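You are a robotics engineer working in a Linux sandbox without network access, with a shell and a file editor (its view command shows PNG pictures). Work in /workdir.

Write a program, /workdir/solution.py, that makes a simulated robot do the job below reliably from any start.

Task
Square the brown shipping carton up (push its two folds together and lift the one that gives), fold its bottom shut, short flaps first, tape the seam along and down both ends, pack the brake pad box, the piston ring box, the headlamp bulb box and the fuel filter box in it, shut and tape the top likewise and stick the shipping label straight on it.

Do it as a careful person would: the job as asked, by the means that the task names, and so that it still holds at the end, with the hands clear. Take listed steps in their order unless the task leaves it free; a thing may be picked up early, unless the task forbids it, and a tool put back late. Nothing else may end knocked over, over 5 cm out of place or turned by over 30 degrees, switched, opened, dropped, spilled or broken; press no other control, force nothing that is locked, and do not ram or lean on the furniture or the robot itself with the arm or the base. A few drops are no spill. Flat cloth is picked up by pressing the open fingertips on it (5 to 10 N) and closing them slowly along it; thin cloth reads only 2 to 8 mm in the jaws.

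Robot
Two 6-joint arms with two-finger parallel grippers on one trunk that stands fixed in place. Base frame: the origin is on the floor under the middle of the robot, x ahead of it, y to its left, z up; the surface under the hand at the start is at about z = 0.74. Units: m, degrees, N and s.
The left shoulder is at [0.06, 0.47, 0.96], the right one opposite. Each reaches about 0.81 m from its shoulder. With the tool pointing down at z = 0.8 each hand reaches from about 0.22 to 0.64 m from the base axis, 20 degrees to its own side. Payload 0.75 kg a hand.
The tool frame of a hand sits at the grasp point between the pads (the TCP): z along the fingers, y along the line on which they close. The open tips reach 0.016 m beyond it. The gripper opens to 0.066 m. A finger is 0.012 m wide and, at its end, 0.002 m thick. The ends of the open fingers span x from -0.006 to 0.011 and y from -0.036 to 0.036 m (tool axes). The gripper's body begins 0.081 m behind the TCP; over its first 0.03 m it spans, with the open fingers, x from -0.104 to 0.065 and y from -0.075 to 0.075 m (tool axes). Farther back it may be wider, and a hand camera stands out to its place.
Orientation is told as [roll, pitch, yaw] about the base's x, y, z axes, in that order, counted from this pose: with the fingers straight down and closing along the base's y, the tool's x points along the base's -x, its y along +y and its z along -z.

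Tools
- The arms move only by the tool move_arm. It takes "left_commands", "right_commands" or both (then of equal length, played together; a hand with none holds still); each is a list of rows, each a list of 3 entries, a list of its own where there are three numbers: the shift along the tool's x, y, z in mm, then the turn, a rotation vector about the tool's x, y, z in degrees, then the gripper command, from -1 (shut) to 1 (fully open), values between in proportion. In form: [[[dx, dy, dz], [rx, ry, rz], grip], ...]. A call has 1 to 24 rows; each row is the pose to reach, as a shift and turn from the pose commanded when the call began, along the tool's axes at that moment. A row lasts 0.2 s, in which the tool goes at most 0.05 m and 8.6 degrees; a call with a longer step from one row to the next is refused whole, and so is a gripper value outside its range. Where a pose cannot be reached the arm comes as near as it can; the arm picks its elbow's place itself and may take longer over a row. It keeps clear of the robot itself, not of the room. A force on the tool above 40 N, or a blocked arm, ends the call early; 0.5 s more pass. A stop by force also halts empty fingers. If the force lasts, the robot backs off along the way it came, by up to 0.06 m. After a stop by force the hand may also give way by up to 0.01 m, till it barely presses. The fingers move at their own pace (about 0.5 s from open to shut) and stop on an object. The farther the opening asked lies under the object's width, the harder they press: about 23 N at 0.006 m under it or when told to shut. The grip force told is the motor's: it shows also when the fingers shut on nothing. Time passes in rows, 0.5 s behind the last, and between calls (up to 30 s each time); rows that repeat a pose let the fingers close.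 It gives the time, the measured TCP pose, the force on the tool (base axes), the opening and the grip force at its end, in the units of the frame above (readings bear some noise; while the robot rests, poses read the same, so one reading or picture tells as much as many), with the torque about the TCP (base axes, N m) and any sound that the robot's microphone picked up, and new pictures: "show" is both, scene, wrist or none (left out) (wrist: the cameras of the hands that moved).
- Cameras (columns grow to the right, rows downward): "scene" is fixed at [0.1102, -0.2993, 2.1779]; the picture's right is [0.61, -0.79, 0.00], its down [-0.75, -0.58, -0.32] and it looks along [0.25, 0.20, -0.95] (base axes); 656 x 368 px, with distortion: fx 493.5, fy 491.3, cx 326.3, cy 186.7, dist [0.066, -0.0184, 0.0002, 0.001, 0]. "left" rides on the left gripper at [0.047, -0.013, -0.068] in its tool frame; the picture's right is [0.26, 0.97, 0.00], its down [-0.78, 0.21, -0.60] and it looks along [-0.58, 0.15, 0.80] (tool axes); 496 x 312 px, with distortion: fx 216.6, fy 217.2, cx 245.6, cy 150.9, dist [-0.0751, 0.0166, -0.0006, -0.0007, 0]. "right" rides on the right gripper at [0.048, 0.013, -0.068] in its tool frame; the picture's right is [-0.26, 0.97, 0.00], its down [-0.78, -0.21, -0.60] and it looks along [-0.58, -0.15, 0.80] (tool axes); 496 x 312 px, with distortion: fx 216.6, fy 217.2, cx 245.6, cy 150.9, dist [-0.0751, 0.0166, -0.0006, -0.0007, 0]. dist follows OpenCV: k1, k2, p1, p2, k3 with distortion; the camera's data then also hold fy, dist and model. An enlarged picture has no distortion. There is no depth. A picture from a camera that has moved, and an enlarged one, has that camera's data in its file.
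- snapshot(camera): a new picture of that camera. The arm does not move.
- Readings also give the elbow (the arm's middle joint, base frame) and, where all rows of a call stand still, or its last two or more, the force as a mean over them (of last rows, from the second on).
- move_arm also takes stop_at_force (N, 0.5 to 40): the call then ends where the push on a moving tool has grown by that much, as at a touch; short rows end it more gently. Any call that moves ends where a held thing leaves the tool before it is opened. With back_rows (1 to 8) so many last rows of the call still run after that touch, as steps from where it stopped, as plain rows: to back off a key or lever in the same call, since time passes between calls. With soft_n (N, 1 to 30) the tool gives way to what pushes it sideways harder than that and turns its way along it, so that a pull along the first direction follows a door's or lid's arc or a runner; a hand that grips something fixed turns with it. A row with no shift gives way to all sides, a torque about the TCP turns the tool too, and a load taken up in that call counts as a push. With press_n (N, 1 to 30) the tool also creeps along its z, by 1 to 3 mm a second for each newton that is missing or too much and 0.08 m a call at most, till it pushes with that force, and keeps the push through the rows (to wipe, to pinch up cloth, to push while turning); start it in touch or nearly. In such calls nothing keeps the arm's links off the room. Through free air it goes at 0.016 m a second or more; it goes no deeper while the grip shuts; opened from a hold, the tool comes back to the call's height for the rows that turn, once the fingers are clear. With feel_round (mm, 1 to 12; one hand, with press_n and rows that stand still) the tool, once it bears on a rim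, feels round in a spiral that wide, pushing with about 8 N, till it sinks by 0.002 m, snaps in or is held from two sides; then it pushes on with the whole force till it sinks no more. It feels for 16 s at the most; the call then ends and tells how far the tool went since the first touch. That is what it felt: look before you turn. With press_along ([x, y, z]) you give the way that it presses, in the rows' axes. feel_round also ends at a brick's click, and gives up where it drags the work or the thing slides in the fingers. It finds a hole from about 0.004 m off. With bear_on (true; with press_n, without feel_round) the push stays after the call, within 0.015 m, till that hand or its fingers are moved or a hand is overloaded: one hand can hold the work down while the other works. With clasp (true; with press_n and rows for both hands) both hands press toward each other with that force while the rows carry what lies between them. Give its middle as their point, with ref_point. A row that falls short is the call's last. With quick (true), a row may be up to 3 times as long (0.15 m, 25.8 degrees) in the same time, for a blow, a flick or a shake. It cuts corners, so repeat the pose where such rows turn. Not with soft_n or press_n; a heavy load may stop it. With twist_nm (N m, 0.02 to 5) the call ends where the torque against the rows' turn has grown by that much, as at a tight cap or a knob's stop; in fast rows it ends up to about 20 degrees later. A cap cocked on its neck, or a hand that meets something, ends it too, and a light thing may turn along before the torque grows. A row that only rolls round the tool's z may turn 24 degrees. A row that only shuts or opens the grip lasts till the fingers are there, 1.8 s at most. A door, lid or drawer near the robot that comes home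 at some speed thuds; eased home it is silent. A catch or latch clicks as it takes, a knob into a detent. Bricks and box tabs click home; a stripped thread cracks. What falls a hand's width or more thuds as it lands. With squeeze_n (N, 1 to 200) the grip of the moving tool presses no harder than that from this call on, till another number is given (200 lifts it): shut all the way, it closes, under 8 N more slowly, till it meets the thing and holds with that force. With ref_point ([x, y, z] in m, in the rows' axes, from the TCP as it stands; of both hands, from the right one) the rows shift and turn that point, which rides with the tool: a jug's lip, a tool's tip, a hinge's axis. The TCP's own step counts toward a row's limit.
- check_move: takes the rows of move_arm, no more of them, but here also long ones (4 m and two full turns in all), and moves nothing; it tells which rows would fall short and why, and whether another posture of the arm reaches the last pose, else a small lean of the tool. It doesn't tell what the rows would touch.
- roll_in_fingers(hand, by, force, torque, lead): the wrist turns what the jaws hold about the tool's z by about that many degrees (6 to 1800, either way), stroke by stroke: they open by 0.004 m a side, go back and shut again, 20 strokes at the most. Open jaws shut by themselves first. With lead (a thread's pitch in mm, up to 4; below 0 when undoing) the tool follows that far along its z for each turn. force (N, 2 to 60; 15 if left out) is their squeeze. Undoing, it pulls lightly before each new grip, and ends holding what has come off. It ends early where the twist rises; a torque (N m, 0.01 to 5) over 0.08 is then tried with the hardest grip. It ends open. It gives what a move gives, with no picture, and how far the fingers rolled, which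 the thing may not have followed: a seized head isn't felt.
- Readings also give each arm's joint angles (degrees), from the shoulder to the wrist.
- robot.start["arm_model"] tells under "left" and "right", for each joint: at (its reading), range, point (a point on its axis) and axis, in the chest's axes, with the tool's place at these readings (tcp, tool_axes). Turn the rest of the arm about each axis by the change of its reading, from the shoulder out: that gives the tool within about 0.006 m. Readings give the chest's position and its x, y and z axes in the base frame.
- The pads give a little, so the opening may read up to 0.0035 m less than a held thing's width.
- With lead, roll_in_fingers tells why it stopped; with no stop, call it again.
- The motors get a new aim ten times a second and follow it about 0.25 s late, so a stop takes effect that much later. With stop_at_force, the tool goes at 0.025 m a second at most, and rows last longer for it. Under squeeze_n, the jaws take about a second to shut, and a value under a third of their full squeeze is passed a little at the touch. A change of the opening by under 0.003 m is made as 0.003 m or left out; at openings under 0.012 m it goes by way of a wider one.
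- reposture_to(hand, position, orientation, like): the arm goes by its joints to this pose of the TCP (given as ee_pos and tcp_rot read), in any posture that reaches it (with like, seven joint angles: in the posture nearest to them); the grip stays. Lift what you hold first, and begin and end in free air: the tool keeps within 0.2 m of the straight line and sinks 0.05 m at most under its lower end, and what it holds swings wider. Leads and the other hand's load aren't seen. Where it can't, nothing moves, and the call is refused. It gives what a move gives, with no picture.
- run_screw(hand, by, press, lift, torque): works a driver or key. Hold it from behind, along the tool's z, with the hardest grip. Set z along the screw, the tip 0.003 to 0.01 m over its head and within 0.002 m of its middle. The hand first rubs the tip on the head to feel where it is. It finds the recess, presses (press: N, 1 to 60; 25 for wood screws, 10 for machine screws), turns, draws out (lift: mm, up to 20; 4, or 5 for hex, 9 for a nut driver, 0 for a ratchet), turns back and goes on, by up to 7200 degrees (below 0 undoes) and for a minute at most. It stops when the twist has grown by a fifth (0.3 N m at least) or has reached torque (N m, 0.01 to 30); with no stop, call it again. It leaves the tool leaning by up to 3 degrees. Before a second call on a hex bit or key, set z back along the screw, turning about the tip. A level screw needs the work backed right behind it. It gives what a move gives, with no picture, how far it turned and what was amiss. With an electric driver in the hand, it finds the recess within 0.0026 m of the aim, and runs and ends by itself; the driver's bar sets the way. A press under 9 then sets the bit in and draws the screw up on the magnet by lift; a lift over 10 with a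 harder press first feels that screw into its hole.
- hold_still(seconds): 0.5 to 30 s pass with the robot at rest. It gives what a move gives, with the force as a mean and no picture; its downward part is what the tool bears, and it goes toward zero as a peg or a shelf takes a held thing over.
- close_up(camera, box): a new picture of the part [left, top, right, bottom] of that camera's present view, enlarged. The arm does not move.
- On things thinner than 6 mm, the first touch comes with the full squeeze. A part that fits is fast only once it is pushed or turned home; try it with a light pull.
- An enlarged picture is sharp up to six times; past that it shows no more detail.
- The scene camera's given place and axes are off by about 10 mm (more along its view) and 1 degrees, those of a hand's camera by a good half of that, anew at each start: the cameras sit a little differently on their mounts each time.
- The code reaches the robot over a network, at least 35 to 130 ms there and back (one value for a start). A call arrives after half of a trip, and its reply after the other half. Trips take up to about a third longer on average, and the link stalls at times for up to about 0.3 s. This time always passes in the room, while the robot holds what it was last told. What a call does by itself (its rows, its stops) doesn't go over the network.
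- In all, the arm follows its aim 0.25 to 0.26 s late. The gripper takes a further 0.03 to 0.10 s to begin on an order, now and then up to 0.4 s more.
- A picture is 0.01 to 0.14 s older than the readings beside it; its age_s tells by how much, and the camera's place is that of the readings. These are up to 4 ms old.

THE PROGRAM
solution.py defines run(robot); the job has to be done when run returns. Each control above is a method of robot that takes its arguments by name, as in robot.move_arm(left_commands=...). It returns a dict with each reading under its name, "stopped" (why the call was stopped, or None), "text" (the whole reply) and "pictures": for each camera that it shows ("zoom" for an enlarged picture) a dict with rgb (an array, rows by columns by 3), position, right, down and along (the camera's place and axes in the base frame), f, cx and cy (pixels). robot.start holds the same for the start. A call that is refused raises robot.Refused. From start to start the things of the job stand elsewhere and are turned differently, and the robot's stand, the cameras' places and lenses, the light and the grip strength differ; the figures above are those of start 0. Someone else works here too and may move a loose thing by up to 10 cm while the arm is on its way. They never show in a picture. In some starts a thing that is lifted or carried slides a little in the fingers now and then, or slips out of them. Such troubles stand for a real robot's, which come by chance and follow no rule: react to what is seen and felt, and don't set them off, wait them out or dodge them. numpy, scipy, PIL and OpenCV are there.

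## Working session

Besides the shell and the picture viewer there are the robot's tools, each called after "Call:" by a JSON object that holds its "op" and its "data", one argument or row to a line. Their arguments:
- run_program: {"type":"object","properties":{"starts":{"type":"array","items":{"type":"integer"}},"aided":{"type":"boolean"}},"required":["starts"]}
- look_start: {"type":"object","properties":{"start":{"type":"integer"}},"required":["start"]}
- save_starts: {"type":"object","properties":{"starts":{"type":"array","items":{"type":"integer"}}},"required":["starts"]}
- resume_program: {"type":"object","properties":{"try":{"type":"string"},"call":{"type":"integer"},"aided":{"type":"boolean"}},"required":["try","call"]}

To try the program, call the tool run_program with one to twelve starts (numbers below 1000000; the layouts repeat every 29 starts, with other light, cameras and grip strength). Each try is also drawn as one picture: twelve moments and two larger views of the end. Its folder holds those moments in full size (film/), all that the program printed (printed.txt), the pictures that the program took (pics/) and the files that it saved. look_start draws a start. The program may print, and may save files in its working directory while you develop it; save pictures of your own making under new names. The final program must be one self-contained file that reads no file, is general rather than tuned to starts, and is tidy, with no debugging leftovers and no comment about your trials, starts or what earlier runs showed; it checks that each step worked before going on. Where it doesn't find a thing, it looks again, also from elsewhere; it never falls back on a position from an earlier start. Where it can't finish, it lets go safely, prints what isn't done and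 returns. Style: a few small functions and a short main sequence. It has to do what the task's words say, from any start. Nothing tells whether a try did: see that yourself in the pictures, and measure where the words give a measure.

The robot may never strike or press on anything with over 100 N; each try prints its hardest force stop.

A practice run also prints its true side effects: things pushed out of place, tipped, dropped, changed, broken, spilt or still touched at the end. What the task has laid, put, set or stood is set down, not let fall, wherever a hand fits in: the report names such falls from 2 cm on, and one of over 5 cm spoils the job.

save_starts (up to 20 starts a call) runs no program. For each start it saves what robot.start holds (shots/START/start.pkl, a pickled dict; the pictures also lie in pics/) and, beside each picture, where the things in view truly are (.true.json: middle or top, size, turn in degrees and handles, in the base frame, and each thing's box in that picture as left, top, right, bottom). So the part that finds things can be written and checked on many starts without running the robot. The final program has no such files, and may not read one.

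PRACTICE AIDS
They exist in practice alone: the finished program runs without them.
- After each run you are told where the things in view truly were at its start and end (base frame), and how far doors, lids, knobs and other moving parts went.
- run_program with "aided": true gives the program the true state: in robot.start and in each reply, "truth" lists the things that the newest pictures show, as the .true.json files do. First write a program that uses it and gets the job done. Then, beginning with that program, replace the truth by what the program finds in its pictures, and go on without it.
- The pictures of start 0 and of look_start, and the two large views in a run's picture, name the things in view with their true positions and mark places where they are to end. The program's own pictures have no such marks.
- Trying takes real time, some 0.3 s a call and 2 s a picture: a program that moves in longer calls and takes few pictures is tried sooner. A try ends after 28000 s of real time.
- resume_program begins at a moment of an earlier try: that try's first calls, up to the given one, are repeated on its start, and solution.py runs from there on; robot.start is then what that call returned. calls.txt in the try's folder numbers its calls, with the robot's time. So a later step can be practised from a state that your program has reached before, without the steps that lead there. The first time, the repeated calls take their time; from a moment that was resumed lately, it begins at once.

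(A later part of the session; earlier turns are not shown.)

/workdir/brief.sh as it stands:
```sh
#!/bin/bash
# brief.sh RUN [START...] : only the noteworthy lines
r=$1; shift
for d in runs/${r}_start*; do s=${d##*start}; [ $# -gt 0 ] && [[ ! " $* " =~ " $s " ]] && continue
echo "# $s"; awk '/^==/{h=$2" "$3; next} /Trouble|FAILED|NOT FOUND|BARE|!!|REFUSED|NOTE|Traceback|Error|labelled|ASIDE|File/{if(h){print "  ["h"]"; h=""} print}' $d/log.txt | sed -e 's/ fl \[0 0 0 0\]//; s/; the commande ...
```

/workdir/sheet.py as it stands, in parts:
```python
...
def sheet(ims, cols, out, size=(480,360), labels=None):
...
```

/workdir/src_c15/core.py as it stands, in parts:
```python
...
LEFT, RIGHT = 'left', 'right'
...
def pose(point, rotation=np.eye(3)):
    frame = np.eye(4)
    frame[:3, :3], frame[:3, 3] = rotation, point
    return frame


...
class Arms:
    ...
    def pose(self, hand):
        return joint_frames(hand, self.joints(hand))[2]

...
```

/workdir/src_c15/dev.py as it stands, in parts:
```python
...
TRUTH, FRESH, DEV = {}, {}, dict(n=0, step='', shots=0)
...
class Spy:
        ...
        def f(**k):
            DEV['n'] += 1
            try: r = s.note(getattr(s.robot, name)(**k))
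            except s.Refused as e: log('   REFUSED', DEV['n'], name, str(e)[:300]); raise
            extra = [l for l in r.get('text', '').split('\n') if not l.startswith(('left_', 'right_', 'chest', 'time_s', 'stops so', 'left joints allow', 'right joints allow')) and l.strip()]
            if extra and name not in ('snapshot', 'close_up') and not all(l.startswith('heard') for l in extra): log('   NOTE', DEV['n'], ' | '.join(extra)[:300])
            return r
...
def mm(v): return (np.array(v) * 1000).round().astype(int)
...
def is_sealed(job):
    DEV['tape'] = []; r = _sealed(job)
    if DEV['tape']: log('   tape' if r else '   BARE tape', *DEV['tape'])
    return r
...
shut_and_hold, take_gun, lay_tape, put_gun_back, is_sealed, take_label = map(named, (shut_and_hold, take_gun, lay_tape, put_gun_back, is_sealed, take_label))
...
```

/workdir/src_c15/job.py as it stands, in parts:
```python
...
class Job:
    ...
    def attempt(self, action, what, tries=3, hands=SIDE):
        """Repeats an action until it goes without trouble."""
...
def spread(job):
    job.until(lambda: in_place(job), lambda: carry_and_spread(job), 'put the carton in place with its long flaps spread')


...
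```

```bash
cd /workdir && ./brief.sh 158 | cut -c1-260 | head -90
```

```text
# 146
 [12 put_label_on]
 labelled False LABEL [426 273 31] yaw -42 tilt 0
 labelled True LABEL [6 36 53] yaw -0 tilt 0
# 156
 [1 square_up]
 109 (0.450,0.026) az 93 sh 75 lying m 36 !! TRUE (0.446,0.008) az 92 sh 90 lying fl [0 1 0 1]
 [5 shut_and_tape]
 BARE tape [54 54 54 54 54 52] [44 42 43] [59 61 62 62 61 61] [2 51 52]
 [11 shut_and_tape]
 BARE tape [52 53 53 52 52 50] [46 42 41] [61 61 61 60 60 60] [2 49 52]
 [12 put_label_on]
 labelled False LABEL [481 308 31] yaw -44 tilt 0
 labelled True LABEL [-2 35 53] yaw 0 tilt 1
# 158
 [11 shut_and_tape]
T: shut and tape the carton: the tape did not take
 [12 put_label_on]
 labelled False LABEL [358 229 31] yaw -36 tilt 0
 labelled True LABEL [-3 38 52] yaw -0 tilt 0
# 162
 [11 shut_and_tape]
 held [5 1 -6] ASIDE-13 f5 [7 1 -6] f5.5 [5 9 3] f8 [4 3 4] f5.5
 [12 put_label_on]
 labelled False LABEL [465 264 31] yaw -43 tilt 0
 labelled True LABEL [2 38 53] yaw 0 tilt 0
# 163
 [5 shut_and_tape]
T: shut and tape the carton: the tape did not take
 BARE tape [64 64 63 62 64 65] [38 37 2] [65 64 62 63 64 63] [63 56 57]
 held [4 2 9] ASIDE+9 f8.5
 [11 shut_and_tape]
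 BARE tape [65 64 64 64 64 65] [41 41 39] [64 64 64 64 62 63] [5 56 56]
 [12 put_label_on]
 labelled False LABEL [357 199 31] yaw -44 tilt 0
 labelled True LABEL [1 39 53] yaw -1 tilt 1
# 164
 [5 shut_and_tape]
 NOTE 312 stopped in row 10 (left hand): the held thing left the tool
T: take the tape gun: stopped in row 10 (left hand): the held thing left the tool
 NOTE 313 stopped in row 12 (left hand): the force on the tool changed by as much as was asked; the commanded pose now lies on the row's line, as far 
T: take the tape gun: the fingers missed it
 NOTE 451 stopped in row 12 (left hand): the force on the tool passed its limit at 40 N (the readings are from after the stop)
 NOTE 452 stopped in row 16 (left hand): the force on the tool passed its limit at 40 N (the readings are from after the stop)
T: shut and tape the carton: stopped in row 16 (left hand): the force on the tool passed its limit at 40 N (the readings are from after the stop)
 NOTE 453 stopped in row 4 (left hand): the force on the tool changed by as much as was asked; the commanded pose now lies on the row's line, as far a
 BARE tape [41 42 43 45 46 49] [44 42 41] [61 61 61 62 61 61] [1 3 2]
 NOTE 495 stopped in row 2 (left hand): the force on the tool passed its limit at 43 N (the readings are from after the stop)
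T: take the tape gun: stopped in row 2 (left hand): the force on the tool passed its limit at 43 N (the readings are from after the stop)
T: take the tape gun: the fingers missed it
 NOTE 532 left hand out of reach, approached as far as the arm can: row 1 (row 1: joint 6 at its end (1 is at the shoulder); short by 0.012 m and 1.0 
 NOTE 536 left hand out of reach, approached as far as the arm can: row 4 (row 4: joint 6 at its end (1 is at the shoulder); short by 0.007 m and 1.0 
 NOTE 575 left hand out of reach, approached as far as the arm can: row 13 (row 13: the arm is stretched; short by 0.006 m and 0.0 degrees)
T: shut and tape the carton: the tape did not take
 BARE tape [55 56 57 58 60 61] [0 0 0] [59 60 60 60 59 57] [1 0 0]
 NOTE 630 left hand out of reach, approached as far as the arm can: row 4 (row 4: joint 4 at its end (1 is at the shoulder); short by 0.012 m and 3.0 
 NOTE 631 left hand out of reach, approached as far as the arm can: row 14 (row 14: joint 5 at its end (1 is at the shoulder); short by 0.016 m and 5.
 REFUSED 632 reposture_to it found no way there; nothing moved
 NOTE 633 left hand out of reach, approached as far as the arm can: row 1 (row 1: joint 5 at its end (1 is at the shoulder); short by 0.008 m and 3.0 
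 NOTE 634 left hand out of reach, approached as far as the arm can: row 12 (row 12: joint 5 at its end (1 is at the shoulder); short by 0.017 m and 1.
 NOTE 636 left hand out of reach, approached as far as the arm can: row 9 (row 9: joint 5 at its end (1 is at the shoulder); short by 0.004 m and 6.0 
T: shut and tape the carton: it found no way there; nothing moved
 NOTE 655 left hand out of reach, approached as far as the arm can: row 2 (row 2: the arm is stretched; short by 0.008 m and 4.0 degrees)
 BARE tape [58 60 59 61 62 62] [13 10 2] [59 59 60 59 60 60] [0 0 0]
 NOTE 722 stopped in row 2 (left hand): the force on the tool passed its limit at 40 N (the readings are from after the stop)
 NOTE 723 stopped in row 11 (left hand): the force on the tool passed its limit at 40 N (the readings are from after the stop)
T: shut and tape the carton: stopped in row 11 (left hand): the force on the tool passed its limit at 40 N (the readings are from after the stop)
# 165
 [12 put_label_on]
 labelled False LABEL [442 203 31] yaw -44 tilt 0
 labelled True LABEL [5 39 52] yaw 0 tilt 0
```

```bash
cd /workdir && grep -n "" runs/158_start164/log.txt | sed -n '/\[5 shut/,$p' | cut -c1-330 | head -70; sed -n 300,316p runs/158_start164/calls.txt | cut -c1-260
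```

```text
300 570.3 s move_arm
301 570.4 s snapshot
302 573.2 s move_arm
303 574.0 s move_arm
304 574.7 s move_arm
305 575.5 s move_arm
306 577.4 s move_arm
307 578.1 s move_arm
308 578.9 s move_arm
309 579.7 s move_arm
310 580.4 s move_arm
311 585.4 s move_arm
312 588.9 s move_arm
313 593.2 s move_arm
314 594.6 s move_arm
315 597.8 s move_arm
316 601.8 s move_arm
```

View /workdir/runs/158_start164/film.png

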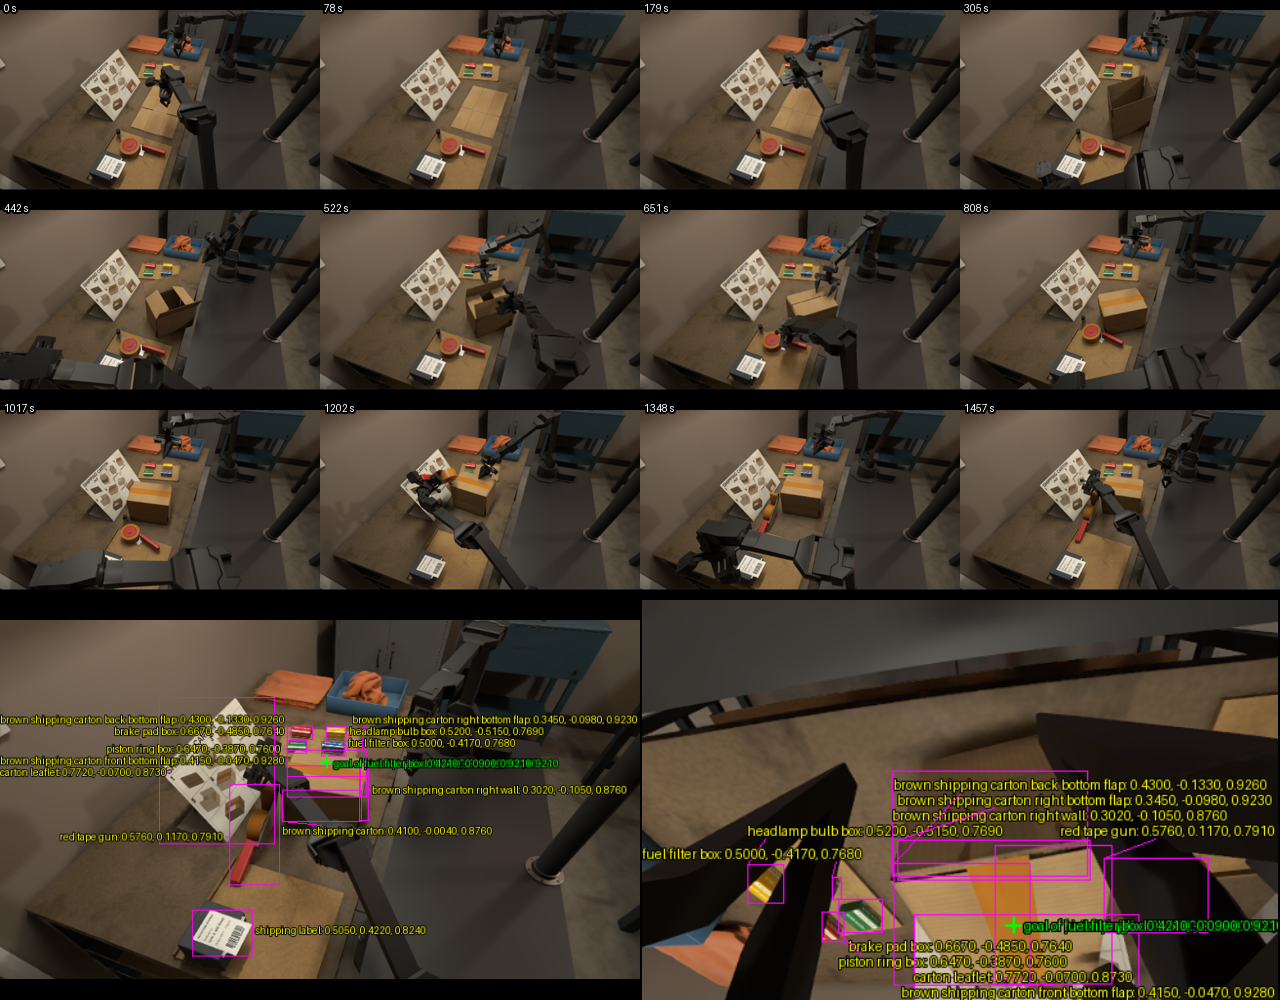

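```bash
cd /workdir && cat src/dev.py; cat ctx.py; cat t15.py
```

```text
# ================================================================ development shim (not in the final program)
import sys, pickle, base64, builtins, traceback, time
from PIL import Image
np.set_printoptions(precision=3, suppress=True, linewidth=220)
TRUTH, FRESH, DEV = {}, {}, dict(n=0, step='', shots=0)
def log(*a):
    with open('log.txt', 'a') as f: builtins.print(*a, file=f)
print = log

class Spy:
    """Wraps the robot: counts calls, keeps the truth, saves pictures."""
    def __init__(s, robot):
        s.robot, s.start, s.Refused = robot, dict(robot.start), robot.Refused; s.note(robot.start)
        if 'STATE' in globals(): s.start = {**s.hold_still(seconds=.5), 'pictures': {c: s.snapshot(camera=c)['pictures'][c] for c in (LEFT, RIGHT, SCENE)}}
    def note(s, r):
        if 'left_ee_pos' in r: DEV['last'] = {k: v for k, v in r.items() if k != 'pictures'}
        if r.get('truth') and r.get('pictures'):
            FRESH.clear(); FRESH.update({t['name'].replace('brown shipping carton ', ''): t for t in r['truth']}); TRUTH.update(FRESH)
        return r
    def __getattr__(s, name):
        def f(**k):
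            DEV['n'] += 1
            try: r = s.note(getattr(s.robot, name)(**k))
            except s.Refused as e: log('   REFUSED', DEV['n'], name, str(e)[:300]); raise
            extra = [l for l in r.get('text', '').split('\n') if not l.startswith(('left_', 'right_', 'chest', 'time_s', 'stops so', 'left joints allow', 'right joints allow')) and l.strip()]
            if extra and name not in ('snapshot', 'close_up') and not all(l.startswith('heard') for l in extra): log('   NOTE', DEV['n'], ' | '.join(extra)[:300])
            return r
        return f

def native():
    """Carton from the truth: frame (x to left wall, y to back wall, z to top), shear, flap angles."""
    s = TRUTH['left wall']['now']
    for k in ('back wall', 'right wall', 'left wall'):
        if k in FRESH: s = 180 - FRESH[k]['now'] if k == 'back wall' else FRESH[k]['now']
    e = vec(-np.cos(np.radians(s)), np.sin(np.radians(s)), 0); o = vec(e[1], -e[0], 0)
    mid = {'left': .12 * X + .002 * o, 'right': -.12 * X - .002 * o, 'back': .085 * e + .002 * Y, 'front': -.085 * e - .002 * Y}
    A, B = [], []
    for src in (FRESH, TRUTH):
        for w, p in mid.items():
            if w + ' wall' in src: A.append(p); B.append(src[w + ' wall']['centre'])
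            for end, sg in (('top', 1), ('bottom', -1)):
                if f'{w} {end} flap' in src: A.append(p + sg * Z * (.047 if w in ('left', 'right') else .051)); B.append(src[f'{w} {end} flap']['pivot'])
        if len(A) >= 3 and np.linalg.svd(np.array(A) - np.mean(A, 0))[1][1] > .02: break
    A, B = np.array(A), np.array(B); DEV['stale'] = src is TRUTH
    R = Rotation.align_vectors(B - B.mean(0), A - A.mean(0))[0].as_matrix()
    return pose(B.mean(0) - R @ A.mean(0), R), s

def true_carton(based, guess=None):
    N, s = native(); end = 'top' if based else 'bottom'
    lying = abs(N[2, 2]) < .7
    up = N[:3, 2] * (1 if based else -1)
    if not lying and up[2] < 0: end = 'bottom' if based else 'top'; up = -up
    sx = 1 if N[:3, 0] @ heading(60) > 0 else -1
    x = N[:3, 0] * sx; sy = 1 if np.cross(up, x) @ N[:3, 1] > 0 else -1
    names = ('right', 'left')[::sx] + ('front', 'back')[::sy]
    fl = tuple(TRUTH.get(f'{w} {end} flap', {}).get('now', 0) for w in names)
    DEV['flaps seen'] = np.array([f'{w} {end} flap' in FRESH for w in names])
    if guess is not None and not lying: fl = tuple(f if f'{w} {end} flap' in FRESH else g for f, g, w in zip(fl, guess.flaps, names))
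    DEV['tilt'] = round(np.degrees(np.arcsin(abs(N[2, 2])) if lying else np.arccos(min(1, abs(N[2, 2])))), 1); DEV['z'] = N[2, 3].round(3)
    return Carton(N[0, 3], N[1, 3], azimuth(x), s if sx * sy < 0 else 180 - s, lying, based and end == 'top', fl)

def true_gun(y=Y):
    if 'red tape gun' not in TRUTH:
        t = TRUTH['shipping label']; L = pose(vec(*t['centre'][:2], .778), turn(Z, t['yaw'] + 90)); return L @ pose(vec(-.155, -.164, 0) - GUN_HANDLE)
    t = TRUTH['red tape gun']; h = np.array(t['handles'][0]); d = unit(np.array(t['centre']) - h)
    z = unit(np.cross(d, y)); R = np.column_stack([d, np.cross(z, d), z]) @ turn(Z, -10.25)
    return pose(h - R @ GUN_HANDLE, R)

def show(c): return f'({c.x:.3f},{c.y:.3f}) az {c.az:.0f} sh {c.shear:.0f}{" lying" * bool(c.lying)}{" based" * bool(c.based)}' + (f' tilt {DEV.get("tilt")} z {DEV.get("z")}' if DEV.get('tilt', 0) > .5 else '') + (f' fl {np.round(c.flaps).astype(int)}' if max(abs(f - 90) for f in c.flaps) > 1.5 else '')

def inside_text(c):
    out = []
    for k in GOODS:
        if k in TRUTH and c.based:
            p = at(inv(c.frame), TRUTH[k]['centre'])
            if abs(p[0]) < .15 and abs(p[1]) < .12: out.append(f'{k.split()[-2]}{"" if k in FRESH else "?"} {(p * 1000).round().astype(int)} y{wrapped(TRUTH[k]["yaw"] - c.az, 180):.0f}' + (f' t{TRUTH[k]["tilt"]}' if TRUTH[k]['tilt'] else ''))
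    return ' '.join(out)

def changed(t):
    t = t.replace('?', '').replace('-0', '0'); same = t == DEV.get('inside'); DEV['inside'] = t; return '' if same else t

def keep(view, tag):
    DEV['view'] = view
    if SAVE: pickle.dump(dict(rgb=view.rgb.astype(np.uint8), view={k: view.__dict__[k] for k in ('focal', 'centre', 'frame', 'covered')}, truth=dict(TRUTH), fresh=dict(FRESH),
                              carton=DEV['job'].carton and vars(DEV['job'].carton), hands={h: DEV['job'].arms.pose(h) for h in SIDE}), open(f'{DEV["n"]:04d}_{DEV["step"]}_{tag}.pkl', 'wb'))
    return view
_scene, _wrist = Sight.scene, Sight.wrist
Sight.scene = lambda s, *a: keep(_scene(s, *a), 'scene')
Sight.wrist = lambda s, hand: keep(_wrist(s, hand), hand)
def refresh():
    if TRUTH: DEV['job'].arms.robot.snapshot(camera='scene')
    return bool(TRUTH)
def mm(v): return (np.array(v) * 1000).round().astype(int)
def versus(c):
    if not refresh(): return ''
    t = true_carton(c.based, c); e = vec(1000 * (c.x - t.x), 1000 * (c.y - t.y), wrapped(c.az - t.az, 180), c.shear - t.shear, *np.subtract(c.flaps, t.flaps) * DEV['flaps seen'] * (not t.lying))
    if DEV['stale']: return ''
    if DEV['step'] == 'survey': return '' if 'looked' in DEV else str(e[:3].round())
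    if 'gauge' not in DEV and (not c.lying or c.shear == FLAT): DEV['gauge'] = e[:2]; return f'gauge {e[:3].round()}'
    if c.lying != t.lying or c.based != t.based or DEV['tilt'] > 4 or (abs(e - np.r_[DEV.get('gauge', e[:2]), [0] * 6]) > (7, 7, 3, 7, 12, 12, 12, 12)).any(): return '!! TRUE ' + show(t)
    return ''
_first = first_found
def first_found(what, least, fits):
    ms = []
    def each():
        for f, m in fits: ms.append(round(m)); yield f, m
    try: f = _first(what, least, each())
    except Trouble: log(' ', DEV['n'], what, 'NOT FOUND', ms); raise
    if what == 'carton':
        DEV['tilt'] = 0; text = show(f); v = versus(f)
        key = vec(300 * f.x, 300 * f.y, f.az / 2, f.shear / 4, *np.divide(f.flaps, 5))
        if '!!' in v or 'gauge' in v or len(ms) > 1 or abs(key - DEV.get('looked', 999)).max() > 1.5: log(' ', DEV['n'], text, 'm', *ms, v); DEV['looked'] = key
    else:
        t = TRUTH and (true_gun() if what == 'tape gun' else true_label() if what == 'label' else what in TRUTH and pose(TRUTH[what]['centre'], turn(Z, TRUTH[what]['yaw'] + 90 * (what == 'spares board'))))
        o = GUN_HANDLE * (what == 'tape gun')
        if DEV['step'] == 'survey' or len(ms) > 1 or norm(at(f, o) - DEV.get(what, 9)) > .008 or not isinstance(t, np.ndarray) or norm((at(f, o) - at(t, o))[:2] - DEV.get('gauge', 0) / 1000) > .006: log(' ', DEV['n'], what, mm(at(f, o))[:2], f'{azimuth(f[:3, 0]):.0f} m', *ms, *(['err', mm(at(f, o) - at(t, o)), round(wrapped(azimuth(f[:3, 0]) - azimuth(t[:3, 0]), 180))] if isinstance(t, np.ndarray) else []))
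        DEV[what] = at(f, o)
    return f
def true_label(): t = TRUTH['shipping label']; return pose(t['centre'], turn(Z, t['yaw'] + 90))
_touch = Arms.touch
def touch(s, frames):
    r = _touch(s, frames); log('   touch', *(f'{h[0]} {1000 * (z - TABLE):.1f} F{np.round(s.reading[h + "_ft_force"][2]):.0f}' for h, z in r.items())); return r
Arms.touch = touch
_is_square = is_square
def is_square(job):
    r = _is_square(job)
    if job.carton.shear > 12: DEV['tilt'] = 0; log('   wrist', show(job.carton), versus(job.carton))
    return r
_take_hold = take_hold
def take_hold(job, *a):
    e = ''
    if refresh() and 'red tape gun' in FRESH:
        H = job.arms.pose(LEFT); T = true_gun(-H[:3, 1]); e = mm(T[:3, :3].T @ ((H @ inv(GUN_HELD) - T)[:3, 3] - (*DEV.get('gauge', vec(0, 0)) / 1000, 0)))
    aside, force = _take_hold(job, *a); DEV['held'] = DEV.get('held', '') + f' {e}{"" if abs(aside @ job.carton.frame[:3, 1] - job.lane) < .001 else " ASIDE%+d" % (1000 * aside @ job.carton.frame[:3, 1])} f{force}'
    return aside, force
_lay = lay_tape
def lay_tape(job):
    DEV['held'] = ''
    try: _lay(job)
    finally: log('   held', DEV['held'])
_sealed, _shows = is_sealed, shows_tape
def shows_tape(spots, *views): DEV['tape'].append(np.round([100 * max(v.contrast(p) for v in views) for p in spots]).astype(int)); return _shows(spots, *views)
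def is_sealed(job):
    DEV['tape'] = []; r = _sealed(job)
    if DEV['tape']: log('   tape' if r else '   BARE tape', *DEV['tape'])
    return r
_labelled = is_labelled
def is_labelled(job):
    r = _labelled(job)
    if refresh(): log('   labelled', r, label_extra(job.arms, true_carton(True)))
    return r
def named(f):
    def g(job, *a):
        before, DEV['step'] = DEV['step'], f.__name__
        try: return f(job, *a)
        finally: DEV['step'] = before
    return g
shut_and_hold, take_gun, lay_tape, put_gun_back, is_sealed, take_label = map(named, (shut_and_hold, take_gun, lay_tape, put_gun_back, is_sealed, take_label))
def see(job, tag, size=.2, up=.06):
    if 'DRY' not in globals(): Image.fromarray(_scene(job.sight, job.carton.level[:3, 3] + up * Z, size).rgb.astype(np.uint8)).save(f'{DEV["n"]:04d}_{DEV["step"]}_{tag}.png')

def probe(arms, tag=''):
    job = DEV['job']
    if 'DRY' in globals(): return
    arms.robot.snapshot(camera='scene'); c = true_carton(job.carton.based); S = inv(c.level); r = arms.reading
    hands = [f'{h[0].upper()} {(at(S, arms.pose(h)[:3, 3]) * 1000).round().astype(int)} F{(S[:3, :3] @ r[h + "_ft_force"]).round().astype(int)} g{arms.opening(h) * 1000:.0f}' for h in SIDE]
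    now = show(c); same = now == DEV.get('shown'); DEV['shown'] = now
    hands = [t for h, t in zip(SIDE, hands) if DEV.get(h) is None or norm(DEV[h] - arms.pose(h)[:3, 3]) > .002]; DEV.update({h: arms.pose(h)[:3, 3] for h in SIDE})
    if DEV['step'] == 'lay_tape': hands = []
    log(' ', DEV['n'], tag, *hands, '' if same else now, changed(inside_text(c)) if DEV['step'] == 'pack' else '', *([DEV['extra'](arms, c)] if DEV.get('extra') else []))

def gun_extra(arms, c):
    if arms.opening(LEFT) > .05 or arms.opening(LEFT) < .01 or 'red tape gun' not in FRESH: return ''
    G = inv(c.frame) @ true_gun(-arms.pose(LEFT)[:3, 1]); x = G[:3, 0]; H = inv(true_gun(-arms.pose(LEFT)[:3, 1])) @ arms.pose(LEFT)
    h = ' '.join(l[7:] for l in arms.reading['text'].splitlines() if l.startswith('heard'))
    E = at(inv(c.frame) @ arms.pose(LEFT), arms.tool[LEFT])
    return f'GUN {(G[:3, 3] * 1000).round().astype(int)} est {(E * 1000).round().astype(int)} lean {np.degrees(np.arctan2(-x[0], -x[2])):.0f} side {np.degrees(np.arcsin(-x[1])):.0f} piv {np.degrees(np.arctan2(H[0, 2], -H[2, 2])):.0f} tw {np.degrees(np.arcsin(H[1, 2])):.0f} F{(c.frame[:3, :3].T @ arms.reading["left_ft_force"]).round().astype(int)} d{(arms.aimed_joints(LEFT) - arms.joints(LEFT)).round().astype(int)} {h}'
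def label_extra(arms, c):
    l = FRESH.get('shipping label')
    return l and f"LABEL {(at(inv(c.frame), l['centre']) * 1000).round().astype(int)} yaw {wrapped(l['yaw'] + 90 - c.az, 180):.0f} tilt {l['tilt']}"
DEV['extra'] = lambda arms, c: (label_extra if 'label' in DEV['step'] else gun_extra)(arms, c)

_play = Arms.play
def play(s, rows, **o):
    if DEV['step'] not in VERBOSE or 'DRY' in globals(): return _play(s, rows, **o)
    n = len(next(iter(rows.values())))
    for k in range(0, n, CHUNK):
        try: _play(s, {h: f[k:k + CHUNK] for h, f in rows.items()}, **o)
        finally:
            if not DEV.get('quiet'): probe(s)
Arms.play = play
_reach = Arms.reach
def reach(s, *a, **k):
    DEV['quiet'] = True
    try: _reach(s, *a, **k)
    finally: DEV['quiet'] = False
    if DEV['step'] in VERBOSE: probe(s, 'reached')
Arms.reach = reach
_swing = Arms.swing
def swing(s, *a, **k):
    DEV['quiet'] = True
    try: _swing(s, *a, **k)
    finally: DEV['quiet'] = False
Arms.swing = swing

def run(robot):
    robot = Spy(robot); job = DEV['job'] = Job(robot); first = 0
    if 'STATE' in globals():
        st = min(pickle.loads(base64.b64decode(STATE)), key=lambda s: sum(norm(s['q'][h] - s['arms']['offsets'][h] - job.arms.joints(h)) for h in SIDE)); first = st['k']; DEV['n'] += st['n']; globals()['LAST'] = st['last']
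        job.__dict__.update(st['job']); job.arms.__dict__.update(st['arms']); TRUTH.update({**st['truth'], **TRUTH})
        if job.carton: job.carton = Carton(**job.carton); job.expect()
        job.bare = []; job.sight.__dict__.update(st['sight']); st['gauge'] is None or DEV.update(gauge=st['gauge'])
    for k, step in list(enumerate([s for _, s in STEPS] + [None]))[first:]:
        j = {a: b for a, b in job.__dict__.items() if a not in ('arms', 'sight', 'bare')}
        if job.carton: j['carton'] = dict(job.carton.__dict__)
        with open('state.pkl', 'ab') as f: pickle.dump(dict(k=k, n=DEV['n'], gauge=DEV.get('gauge'), job=j, truth=dict(TRUTH), q={h: job.arms.joints(h) for h in SIDE}, arms={a: b for a, b in job.arms.__dict__.items() if a not in ('robot', 'reading')}, sight={a: b for a, b in job.sight.__dict__.items() if a not in ('robot', 'arms', 'whole')}), f)
        if step is None or k > LAST: break
        DEV['step'] = step.__name__; log(f'== {k} {step.__name__} {DEV["n"]} t={job.arms.reading["time_s"]:.0f}')
        try: step(job)
        except Exception: log(traceback.format_exc()[-400:] if not isinstance(sys.exc_info()[1], Trouble) else f'FAILED {sys.exc_info()[1]}'); break
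        if step is pack and refresh(): log('  ', inside_text(true_carton(True)))
        if k == 0: log('   offsets', *(job.arms.offsets[h].round(1) for h in SIDE))
    log('== end call', DEV['n'], 't', job.arms.reading['time_s'])
import pickle, glob, sys, time, os, json
import numpy as np
np.set_printoptions(precision=3, suppress=True, linewidth=220)
R_ = lambda f: open('/workdir/src/' + f).read()
VERBOSE, CHUNK, LAST, SAVE, USE_TRUTH = [], 24, 99, False, True
exec(R_('core.py') + R_('things.py') + R_('see.py') + R_('job.py') + R_('dev.py').replace('print = log', ''))
cv2.setNumThreads(1)
from sheet import sheet as montage
def set_truth(truth, fresh=None):
    TRUTH.clear(); TRUTH.update(truth); FRESH.clear(); FRESH.update(truth if fresh is None else fresh)
def given(p): return pose(p['position'], np.column_stack([p[w] for w in ('right', 'down', 'along')]))
def draw(view, faces, im=None, col=(0, 255, 0), k=1):
    if im is None: im = cv2.resize(view.rgb.clip(0, 255).astype(np.uint8), None, fx=k, fy=k, interpolation=cv2.INTER_CUBIC)
    w = view.outline(faces)[0]
    for p in view.pixels(w @ np.reshape(faces, (-1, 3))):
        if abs(p).max() < 5000: cv2.circle(im, tuple(((p + .5) * k - .5).round().astype(int).tolist()), 1, col, -1)
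    return im
def delta(p): return pose(p[:3], cv2.Rodrigues(np.radians(p[3:6]))[0])
def world():
    faces = carton_faces(replace(true_carton(False), shear=FLAT), vec(0,0,2))
    for k in GOODS:
        if k in TRUTH: faces += list(at(pose(TRUTH[k]["centre"], turn(Z, TRUTH[k]["yaw"])), block(GOODS[k])))
    if 'shipping label' in TRUTH: faces += [sheet(LABEL, true_label())]
    return np.array(faces)
def start_truth(s):
    T = json.load(open(glob.glob(f'shots/{s}/pics/*scene*.true.json')[0])); T = T if isinstance(T, list) else T.get('things', T)
    set_truth({t['name'].replace('brown shipping carton ', ''): t for t in T}); return pickle.load(open(f'shots/{s}/start.pkl', 'rb'))
def cover(v, last):
    for hand in SIDE:
        c, r = arm_balls(hand, np.delete(last[hand + '_joint angles'], 2).astype(float))
        for p, a in zip(v.pixels(c), r * v.focal[0] / norm(c - v.eye, axis=1)): cv2.circle(v.covered, p.round().astype(int).tolist(), int(a), 1, -1)
def scene_fix(v, faces):
    """Transform that takes the given scene camera to the true one."""
    pivot = vec(.45, 0, .75)
    def move(p): return pose(pivot) @ delta(p) @ pose(-pivot)
    shape = lambda p: at(move(p), faces)
    best = []
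    for seed in range(6):
        p = (seed > 0) * np.random.default_rng(seed).normal(size=6) * vec(.015, .015, .003, .2, .2, .5)
        p = v.improve(shape, p, vec(.02, .02, .01, .3, .3, 1), COARSE, count=600)
        p = v.refine(shape, p, (.008, .008, .012, .4, .4, .8), count=400, cost=lambda p: ((p[..., 3:5] / .5) ** 2).sum(-1) * .5); best.append((v.support(shape(p)), p))
    return inv(move(max(best, key=lambda b: b[0])[1]))
exec(os.environ.get('SET', ''))
def saved(f):
    d = pickle.load(open(f, 'rb')); v = View.__new__(View); v.__dict__.update(d['view']); v.rgb = d['rgb'].astype(np.float32); set_truth(d['truth'], d['fresh'])
    d['carton'] = d['carton'] and Carton(**d['carton']); return v, d
def nearest(spec):
    run, n = spec.split('/'); return max((f for f in glob.glob(f'runs/{run}/0*.pkl') + glob.glob(f'runs/{run}/1*.pkl') if int(os.path.basename(f)[:4]) <= int(n)))
exec(open('ctx.py').read())
ims = []; names = []
for f in sys.argv[1:]:
    f = nearest(f); v, d = saved(f); im = v.rgb.astype(np.uint8).copy(); im[cv2.Canny(v.covered * 255, 50, 100) > 0] = (255, 0, 255); ims.append(im); names.append(f[9:-4])
montage(ims, 3, 'v/a.png', (496, 312), names)
```

```bash
cd /workdir && sed -n '/== 5/,$p' runs/158_start164/log.txt | cut -c1-250 | head -60; ls runs/158_start164/pics | sed -n '45,75p' | tr '\n' ' '
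```

```text
== 5 shut_and_tape 248 t=487
   NOTE 312 stopped in row 10 (left hand): the held thing left the tool; the commanded pose is now the measured one
Trouble in trying to take the tape gun: stopped in row 10 (left hand): the held thing left the tool; the commanded pose is now the measured one
   NOTE 313 stopped in row 12 (left hand): the force on the tool changed by as much as was asked; the commanded pose now lies on the row's line, as far along as the tool got
  318 tape gun [357 198] 7 m 31 err [  7 -60   0] 7
Trouble in trying to take the tape gun: the fingers missed it
  340 tape gun [354 214] 2 m 31 err [-3  9  0] -4
   NOTE 451 stopped in row 12 (left hand): the force on the tool passed its limit at 40 N (the readings are from after the stop); the commanded pose is now the measured one
   NOTE 452 stopped in row 16 (left hand): the force on the tool passed its limit at 40 N (the readings are from after the stop); the commanded pose is now the measured one
   held  [ 1 -2  8] f5 [-1 -4  6] f7 [ 2 10 10] f5
Trouble in trying to shut and tape the carton: stopped in row 16 (left hand): the force on the tool passed its limit at 40 N (the readings are from after the stop); the commanded pose is now the measured one
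   NOTE 453 stopped in row 4 (left hand): the force on the tool changed by as much as was asked; the commanded pose now lies on the row's line, as far along as the tool got
  460 (0.384,0.030) az 35 sh 88 m 43 
   BARE tape [41 42 43 45 46 49] [44 42 41] [61 61 61 62 61 61] [1 3 2]
  479 tape gun [381 190] -9 m 29 err [ 2 -9  0] 1
   NOTE 495 stopped in row 2 (left hand): the force on the tool passed its limit at 43 N (the readings are from after the stop); the commanded pose is now the measured one
Trouble in trying to take the tape gun: stopped in row 2 (left hand): the force on the tool passed its limit at 43 N (the readings are from after the stop); the commanded pose is now the measured one
Trouble in trying to take the tape gun: the fingers missed it
  523 tape gun [382 206] -13 m 29 err [3 7 0] -4
   NOTE 532 left hand out of reach, approached as far as the arm can: row 1 (row 1: joint 6 at its end (1 is at the shoulder); short by 0.012 m and 1.0 degrees)
   NOTE 536 left hand out of reach, approached as far as the arm can: row 4 (row 4: joint 6 at its end (1 is at the shoulder); short by 0.007 m and 1.0 degrees)
   NOTE 575 left hand out of reach, approached as far as the arm can: row 13 (row 13: the arm is stretched; short by 0.006 m and 0.0 degrees)
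   held 
Trouble in trying to shut and tape the carton: the tape did not take
  590 (0.470,-0.013) az 9 sh 88 m 37 
   BARE tape [55 56 57 58 60 61] [0 0 0] [59 60 60 60 59 57] [1 0 0]
  609 tape gun [387 220] -20 m 29 err [ 175  349 -366] 65
   NOTE 630 left hand out of reach, approached as far as the arm can: row 4 (row 4: joint 4 at its end (1 is at the shoulder); short by 0.012 m and 3.0 degrees)
   NOTE 631 left hand out of reach, approached as far as the arm can: row 14 (row 14: joint 5 at its end (1 is at the shoulder); short by 0.016 m and 5.0 degrees)
   REFUSED 632 reposture_to it found no way there; nothing moved
   NOTE 633 left hand out of reach, approached as far as the arm can: row 1 (row 1: joint 5 at its end (1 is at the shoulder); short by 0.008 m and 3.0 degrees)
   NOTE 634 left hand out of reach, approached as far as the arm can: row 12 (row 12: joint 5 at its end (1 is at the shoulder); short by 0.017 m and 1.0 degrees)
   NOTE 636 left hand out of reach, approached as far as the arm can: row 9 (row 9: joint 5 at its end (1 is at the shoulder); short by 0.004 m and 6.0 degrees)
   held 
Trouble in trying to shut and tape the carton: it found no way there; nothing moved
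  649 (0.486,-0.085) az -6 sh 88 m 40 
   NOTE 655 left hand out of reach, approached as far as the arm can: row 2 (row 2: the arm is stretched; short by 0.008 m and 4.0 degrees)
   BARE tape [58 60 59 61 62 62] [13 10  2] [59 59 60 59 60 60] [0 0 0]
  673 tape gun [395 225] -26 m 32 err [ 9 -1  0] -7
   NOTE 722 stopped in row 2 (left hand): the force on the tool passed its limit at 40 N (the readings are from after the stop); the commanded pose is now the measured one
   NOTE 723 stopped in row 11 (left hand): the force on the tool passed its limit at 40 N (the readings are from after the stop); the commanded pose is now the measured one
   held 
Trouble in trying to shut and tape the carton: stopped in row 11 (left hand): the force on the tool passed its limit at 40 N (the readings are from after the stop); the commanded pose is now the measured one
   NOTE 724 stopped in row 8 (left hand): the force on the tool changed by as much as was asked; the commanded pose now lies on the row's line, as far along as the tool got
  731 (0.419,-0.094) az 7 sh 88 m 25 
   BARE tape [54 55 56 57 58 60] [22 17 22] [55 57 58 58 59 59] [1 0 0]
  760 tape gun NOT FOUND [-2, 1, 1]
Trouble in trying to take the tape gun: the tape gun was not found
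  770 tape gun NOT FOUND [0, 1, 1]
Trouble in trying to take the tape gun: the tape gun was not found
  780 tape gun NOT FOUND [-1, 0, 0]
Trouble in trying to take the tape gun: the tape gun was not found
Trouble in trying to shut and tape the carton: could not take the tape gun
   BARE tape [54 55 56 56 58 60] [20 20 24] [55 57 58 58 58 59] [1 1 0]
  814 tape gun NOT FOUND [-2, 0, 0]
Trouble in trying to take the tape gun: the tape gun was not found
  824 tape gun NOT FOUND [1, 1, 1]
Trouble in trying to take the tape gun: the tape gun was not found
  834 tape gun NOT FOUND [0, 1, 1]
Trouble in trying to take the tape gun: the tape gun was not found
077_zoom.json 077_zoom.png 093_zoom.json 093_zoom.png 096_zoom.json 096_zoom.png 099_zoom.json 099_zoom.png 100_scene.json 100_scene.png 109_zoom.json 109_zoom.png 110_scene.json 110_scene.png 119_zoom.json 119_zoom.png 135_zoom.json 135_zoom.png 136_scene.json 136_scene.png 140_right.json 140_right.png 141_scene.json 141_scene.png 142_zoom.json 142_zoom.png 143_scene.json 143_scene.png 149_zoom.json 149_zoom.png 160_zoom.json 
```

```bash
cd /workdir && sed -n '1,/== 5/p' runs/158_start164/log.txt | grep -i gun | cut -c1-200; ls runs/158_start164/pics | grep png | awk -F_ '$1>=285 && $1<=500' | tr '\n' ' '; cat sheet.py
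```

```text
  72 tape gun [351 251] 0 m 28 err [ 1 -7  0] 0
285_scene.png 296_zoom.png 322_zoom.png 325_zoom.png 330_left.png 336_left.png 354_zoom.png 358_left.png 362_left.png 377_zoom.png 381_left.png 386_left.png 399_scene.png 420_scene.png 439_scene.png 458_scene.png 498_zoom.png 499_scene.png 500_zoom.png import numpy as np, cv2
from PIL import Image
def sheet(ims, cols, out, size=(480,360), labels=None):
    t=[]
    for k,i in enumerate(ims):
        if i.ndim==2: i=np.dstack([i]*3)
        s=min(size[0]/i.shape[1], size[1]/i.shape[0]); i=cv2.resize(np.ascontiguousarray(i).astype(np.uint8),None,fx=s,fy=s,interpolation=cv2.INTER_AREA if s<1 else cv2.INTER_CUBIC)
        c=np.zeros((size[1],size[0],3),np.uint8); c[:i.shape[0],:i.shape[1]]=i[:size[1],:size[0]]
        if labels: cv2.putText(c,str(labels[k]),(3,13),0,.42,(0,255,255),1)
        t.append(c)
    while len(t)%cols: t.append(t[0]*0)
    Image.fromarray(np.vstack([np.hstack(t[k:k+cols]) for k in range(0,len(t),cols)])).save(out)
```

```bash
cd /workdir && cat > pm.py <<'E'
import sys, glob, numpy as np
from PIL import Image
from sheet import sheet
run=sys.argv[1]; fs=[glob.glob(f'runs/{run}/pics/{int(n):03d}_*.png')[0] for n in sys.argv[2:]]
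sheet([np.array(Image.open(f).convert('RGB')) for f in fs],3,'v/a.png',(496,312),[f.split('/')[-1] for f in fs])
E
python3 pm.py 158_start164 325 330 336 354 358 362 377 381 386
```

```text
(no output)
```

View /workdir/v/a.png

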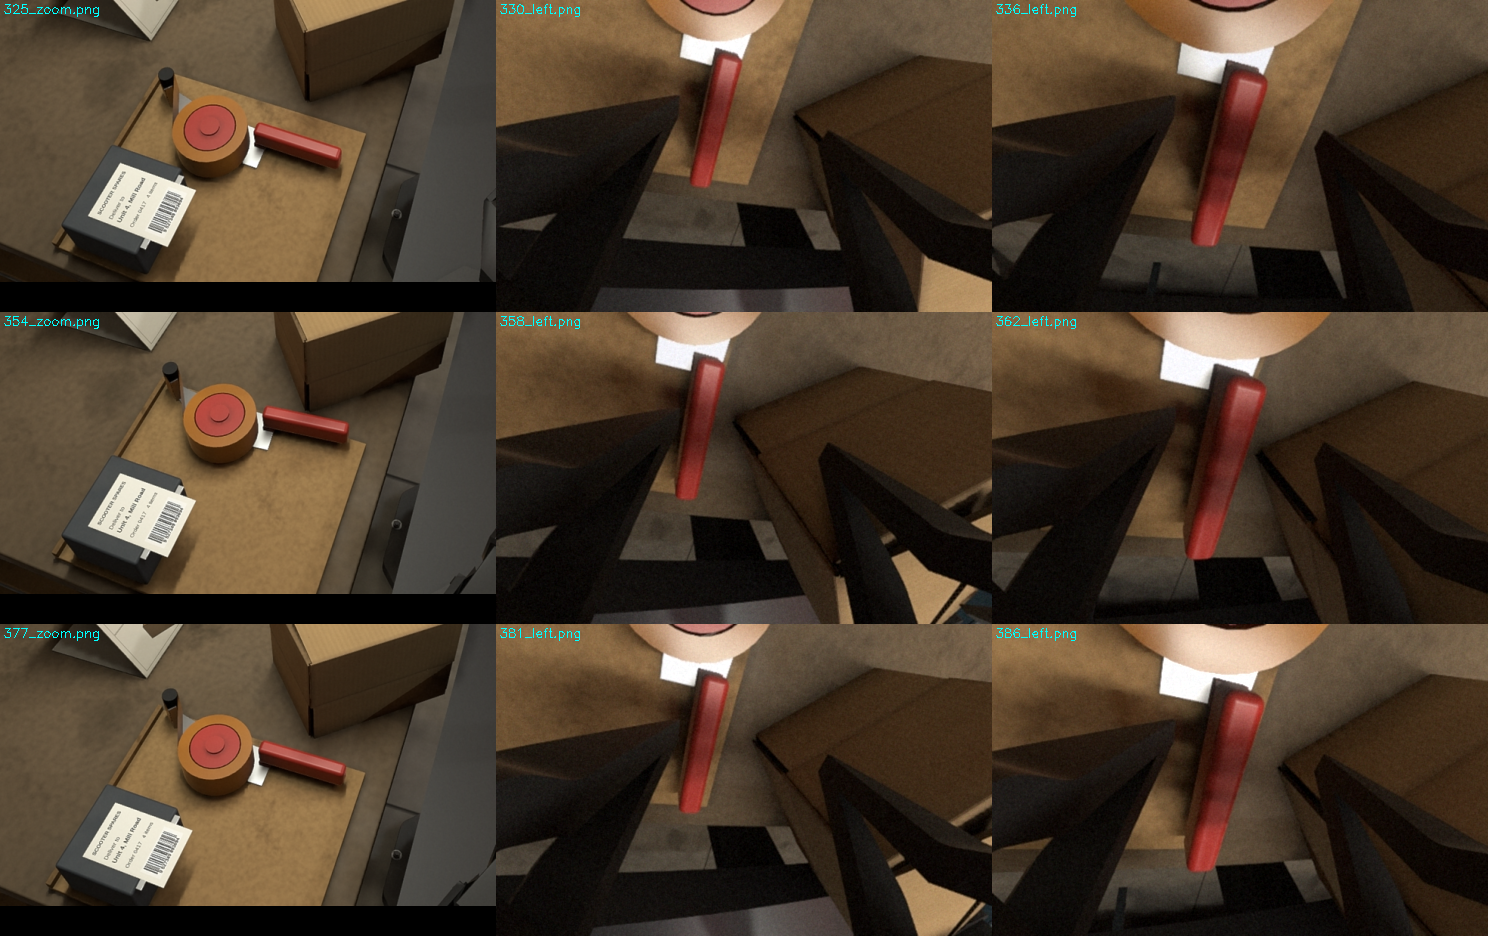

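```bash
cd /workdir && cat > x1.py <<'E'
def seal1(job):
    job.lane = 0.003
    spread(job); is_sealed(job)
    job.attempt(lambda: shut_and_hold(job), 'hold')
    def ex(arms, c):
        t = FRESH.get('red tape gun')
        return f"tip {mm(arms.pose(LEFT)[:3,3])} gun {t and (mm(t['centre']), mm(t['handles'][0]), t['yaw'], t['tilt'])} gf {arms.reading['left_grasp_force']}"
    DEV['extra'] = ex
    job.attempt(lambda: take_gun(job), 'take', 1, hands=[LEFT])
STEPS = STEPS[:5] + (('x', seal1),)
E
./b.py -r 158:164:5 -v take_gun,seal1 -c 24 -x x1.py
```

```text
resume 158_start164 call 248
```

Call:
{"op": "resume_program", "data": {
  "try": "158_start164",
  "call": 248,
  "aided": true
}}

```text
start 164: the program ran to its end; ended at 599 s after 83 calls; force stops 0; side effects: spares carton back bottom is still touched; spares carton front bottom is still touched; picture: runs/159_start164/film.png
truly, at the start (base frame, m): brown shipping carton middle [0.42, 0.025, 0.742], turned -90.0 degrees; brake pad box middle [0.667, -0.485, 0.764], turned -172.0 degrees; brown shipping carton inside top [0.375, 0.025, 0.828], turned -90.0 degrees; piston ring box middle [0.647, -0.387, 0.76], turned -165.0 degrees; headlamp bulb box middle [0.52, -0.515, 0.769], turned -167.0 degrees; fuel filter box middle [0.5, -0.417, 0.768], turned -170.0 degrees; shipping label middle [0.505, 0.422, 0.824], turned -90.0 degrees; brown shipping carton left bottom flap middle [0.33, 0.06, 0.749], turned to 0.0 degrees (shut 90.0, open 0.0); brown shipping carton front bottom flap middle [0.326, 0.025, 0.742], turned to 0.0 degrees (shut 90.0, open 0.0); brown shipping carton left wall middle [0.42, 0.06, 0.749], turned to 2.0 degrees (shut 90.0, open 0.0);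 brown shipping carton left top flap middle [0.51, 0.06, 0.749], turned to 0.0 degrees (shut 90.0, open 0.0); brown shipping carton front top flap middle [0.514, 0.025, 0.742], turned to 0.0 degrees (shut 90.0, open 0.0); brown shipping carton back bottom flap middle [0.326, -0.145, 0.752], turned to 0.0 degrees (shut 90.0, open 0.0); brown shipping carton back wall middle [0.42, -0.145, 0.752], turned to 178.0 degrees (shut 90.0, open 0.0); red tape gun middle [0.444, 0.275, 0.778], turned 0.0 degrees; brown shipping carton back top flap middle [0.514, -0.145, 0.752], turned to 0.0 degrees (shut 90.0, open 0.0)
truly, at the end (base frame, m): brown shipping carton middle [0.285, 0.088, 0.876], turned -140.0 degrees; brake pad box middle [0.667, -0.485, 0.764], turned -172.0 degrees; brown shipping carton inside top [0.341, 0.022, 0.921], turned -140.0 degrees; piston ring box middle [0.647, -0.387, 0.76], turned -165.0 degrees; headlamp bulb box middle [0.52, -0.515, 0.769], turned -167.0 degrees; fuel filter box middle [0.5, -0.417, 0.768], turned -170.0 degrees; shipping label middle [0.505, 0.422, 0.824], turned -90.0 degrees; brown shipping carton right bottom flap middle [0.28, -0.032, 0.923], turned to 90.3 degrees (shut 90.0, open 0.0); brown shipping carton right wall middle [0.246, -0.059, 0.876], turned to 87.7 degrees (shut 90.0, open 0.0); brown shipping carton back bottom flap middle [0.364, -0.016, 0.93], turned to 86.0 degrees (shut 90.0, open 0.0); brown shipping carton front bottom flap middle [0.313, 0.055, 0.929], turned to 86.9 degrees (shut 90.0, open 0.0); brown shipping carton back wall middle [0.392, -0.049, 0.876], turned to 92.3 degrees (shut 90.0, open 0.0); brown shipping carton left bottom flap middle [0.398, 0.072, 0.923], turned to 90.1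 degrees (shut 90.0, open 0.0); brown shipping carton right top flap middle [0.246, -0.059, 0.786], turned to 0.0 degrees (shut 90.0, open 0.0); brown shipping carton front top flap middle [0.286, 0.087, 0.783], turned to 2.2 degrees (shut 90.0, open 0.0); brown shipping carton left wall middle [0.432, 0.099, 0.876], turned to 87.7 degrees (shut 90.0, open 0.0)
truly, parts that move: brown shipping carton left bottom flap turns from 90 (shut) to 0 (open) degrees: 0 at the start, 0 to 151.7 on the way, 90.1 at the end; brown shipping carton front bottom flap turns from 90 (shut) to 0 (open) degrees: 0 at the start, -45.6 to 90.3 on the way, 86.9 at the end; brown shipping carton left wall turns from 90 (shut) to 0 (open) degrees: 2 at the start, 2 to 135 on the way, 87.7 at the end; brown shipping carton left top flap turns from 90 (shut) to 0 (open) degrees: 0 at the start, 0 to 0 on the way, 0 at the end; brown shipping carton front top flap turns from 90 (shut) to 0 (open) degrees: 0 at the start, -0.6 to 4.4 on the way, 2.2 at the end; brown shipping carton back bottom flap turns from 90 (shut) to 0 (open) degrees: 0 at the start, -44.7 to 90.3 on the way, 86 at the end; brown shipping carton back wall turns from 90 (shut) to 0 (open) degrees: 178 at the start, 45 to 178 on the way, 92.3 at the end; brown shipping carton back top flap turns from 90 (shut) to 0 (open) degrees: 0 at the start, -2.7 to 2.4 on the way, -0.7 at the end
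```

```bash
cd /workdir && tail -22 runs/159_start164/log.txt | cut -c1-250; cat runs/159_start164/calls.txt | tail -12
```

```text
== 5 seal1 252 t=491
  254 (0.338,0.015) az 44 sh 88 fl [ 95  91 -19 -25] m 62 
  294 tape gun [351 250] 1 m 27 err [ 1 -8  0] 1
  296  L [449 733 122] F[-3 -2 -1] g66 R [-74  -4  58] F[-1  0 21] g66 (0.338,0.020) az 40 sh 88  tip [205 869 999] gun None gf 0.2
  300  L [195 136  10] F[-1  4  0] g66   tip [399 250 887] gun (array([444, 275, 778]), array([350, 258, 778]), 0.0, 0) gf 0.0
  306 reached L [198 140 -59] F[-1  0  2] g66   tip [398 255 818] gun (array([444, 275, 778]), array([350, 258, 778]), 0.0, 0) gf 0.1
  308    tip [399 256 818] gun (array([444, 275, 778]), array([350, 258, 778]), 0.0, 0) gf 0.0
  314 reached L [199 140 -81] F[ 2 -2  2] g66   tip [399 256 796] gun (array([444, 275, 778]), array([350, 258, 778]), 0.0, 0) gf 0.1
  316  L [ 198  138 -113] F[ 0 -1  3] g66   tip [399 254 764] gun (array([444, 275, 778]), array([350, 258, 778]), 0.0, 0) gf 0.1
  321 reached L [ 199  140 -114] F[ 0 -1  1] g66   tip [399 256 763] gun (array([444, 275, 778]), array([350, 258, 778]), 0.0, 0) gf 0.0
  323    tip [400 257 762] gun (array([444, 276, 778]), array([350, 260, 778]), -1.0, 0) gf 9.5
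   NOTE 324 stopped in row 10 (left hand): the held thing left the tool; the commanded pose is now the measured one
  325  L [228 122   3] F[ 0 -1  0] g11 (0.339,0.020) az 40 sh 88  tip [434 261 880] gun (array([448, 234, 778]), array([358, 205, 778]), 8.0, 0) gf 0.1
Trouble in trying to take: stopped in row 10 (left hand): the held thing left the tool; the commanded pose is now the measured one
   NOTE 326 stopped in row 12 (left hand): the force on the tool changed by as much as was asked; the commanded pose now lies on the row's line, as far along as the tool got
  327  L [232 120 -72] F[ 0  1 -1] g0 R [-72  -3  61] F[ 1 -1  3] g66 (0.339,0.020) az 40 sh 88 fl [90 90 87 88]  tip [437 262 805] gun (array([451, 233, 778]), array([361, 203, 778]), 8.0, 0) gf 11.9
  329    tip [436 261 805] gun (array([451, 233, 778]), array([361, 203, 778]), 8.0, 0) gf 0.0
  331  L [224 133 108] F[ 0  0 -4] g16 (0.339,0.020) az 40 sh 88 fl [90 90 86 87]  tip [424 266 985] gun None gf 0.0
FAILED could not take
== end call 331 t 598.4
320 581.0 s move_arm
321 581.1 s snapshot
322 586.0 s move_arm
323 586.1 s snapshot
324 589.5 s move_arm
325 589.6 s snapshot
326 594.0 s move_arm
327 594.0 s snapshot
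328 595.2 s move_arm
329 595.3 s snapshot
330 598.4 s move_arm
331 598.5 s snapshot
```

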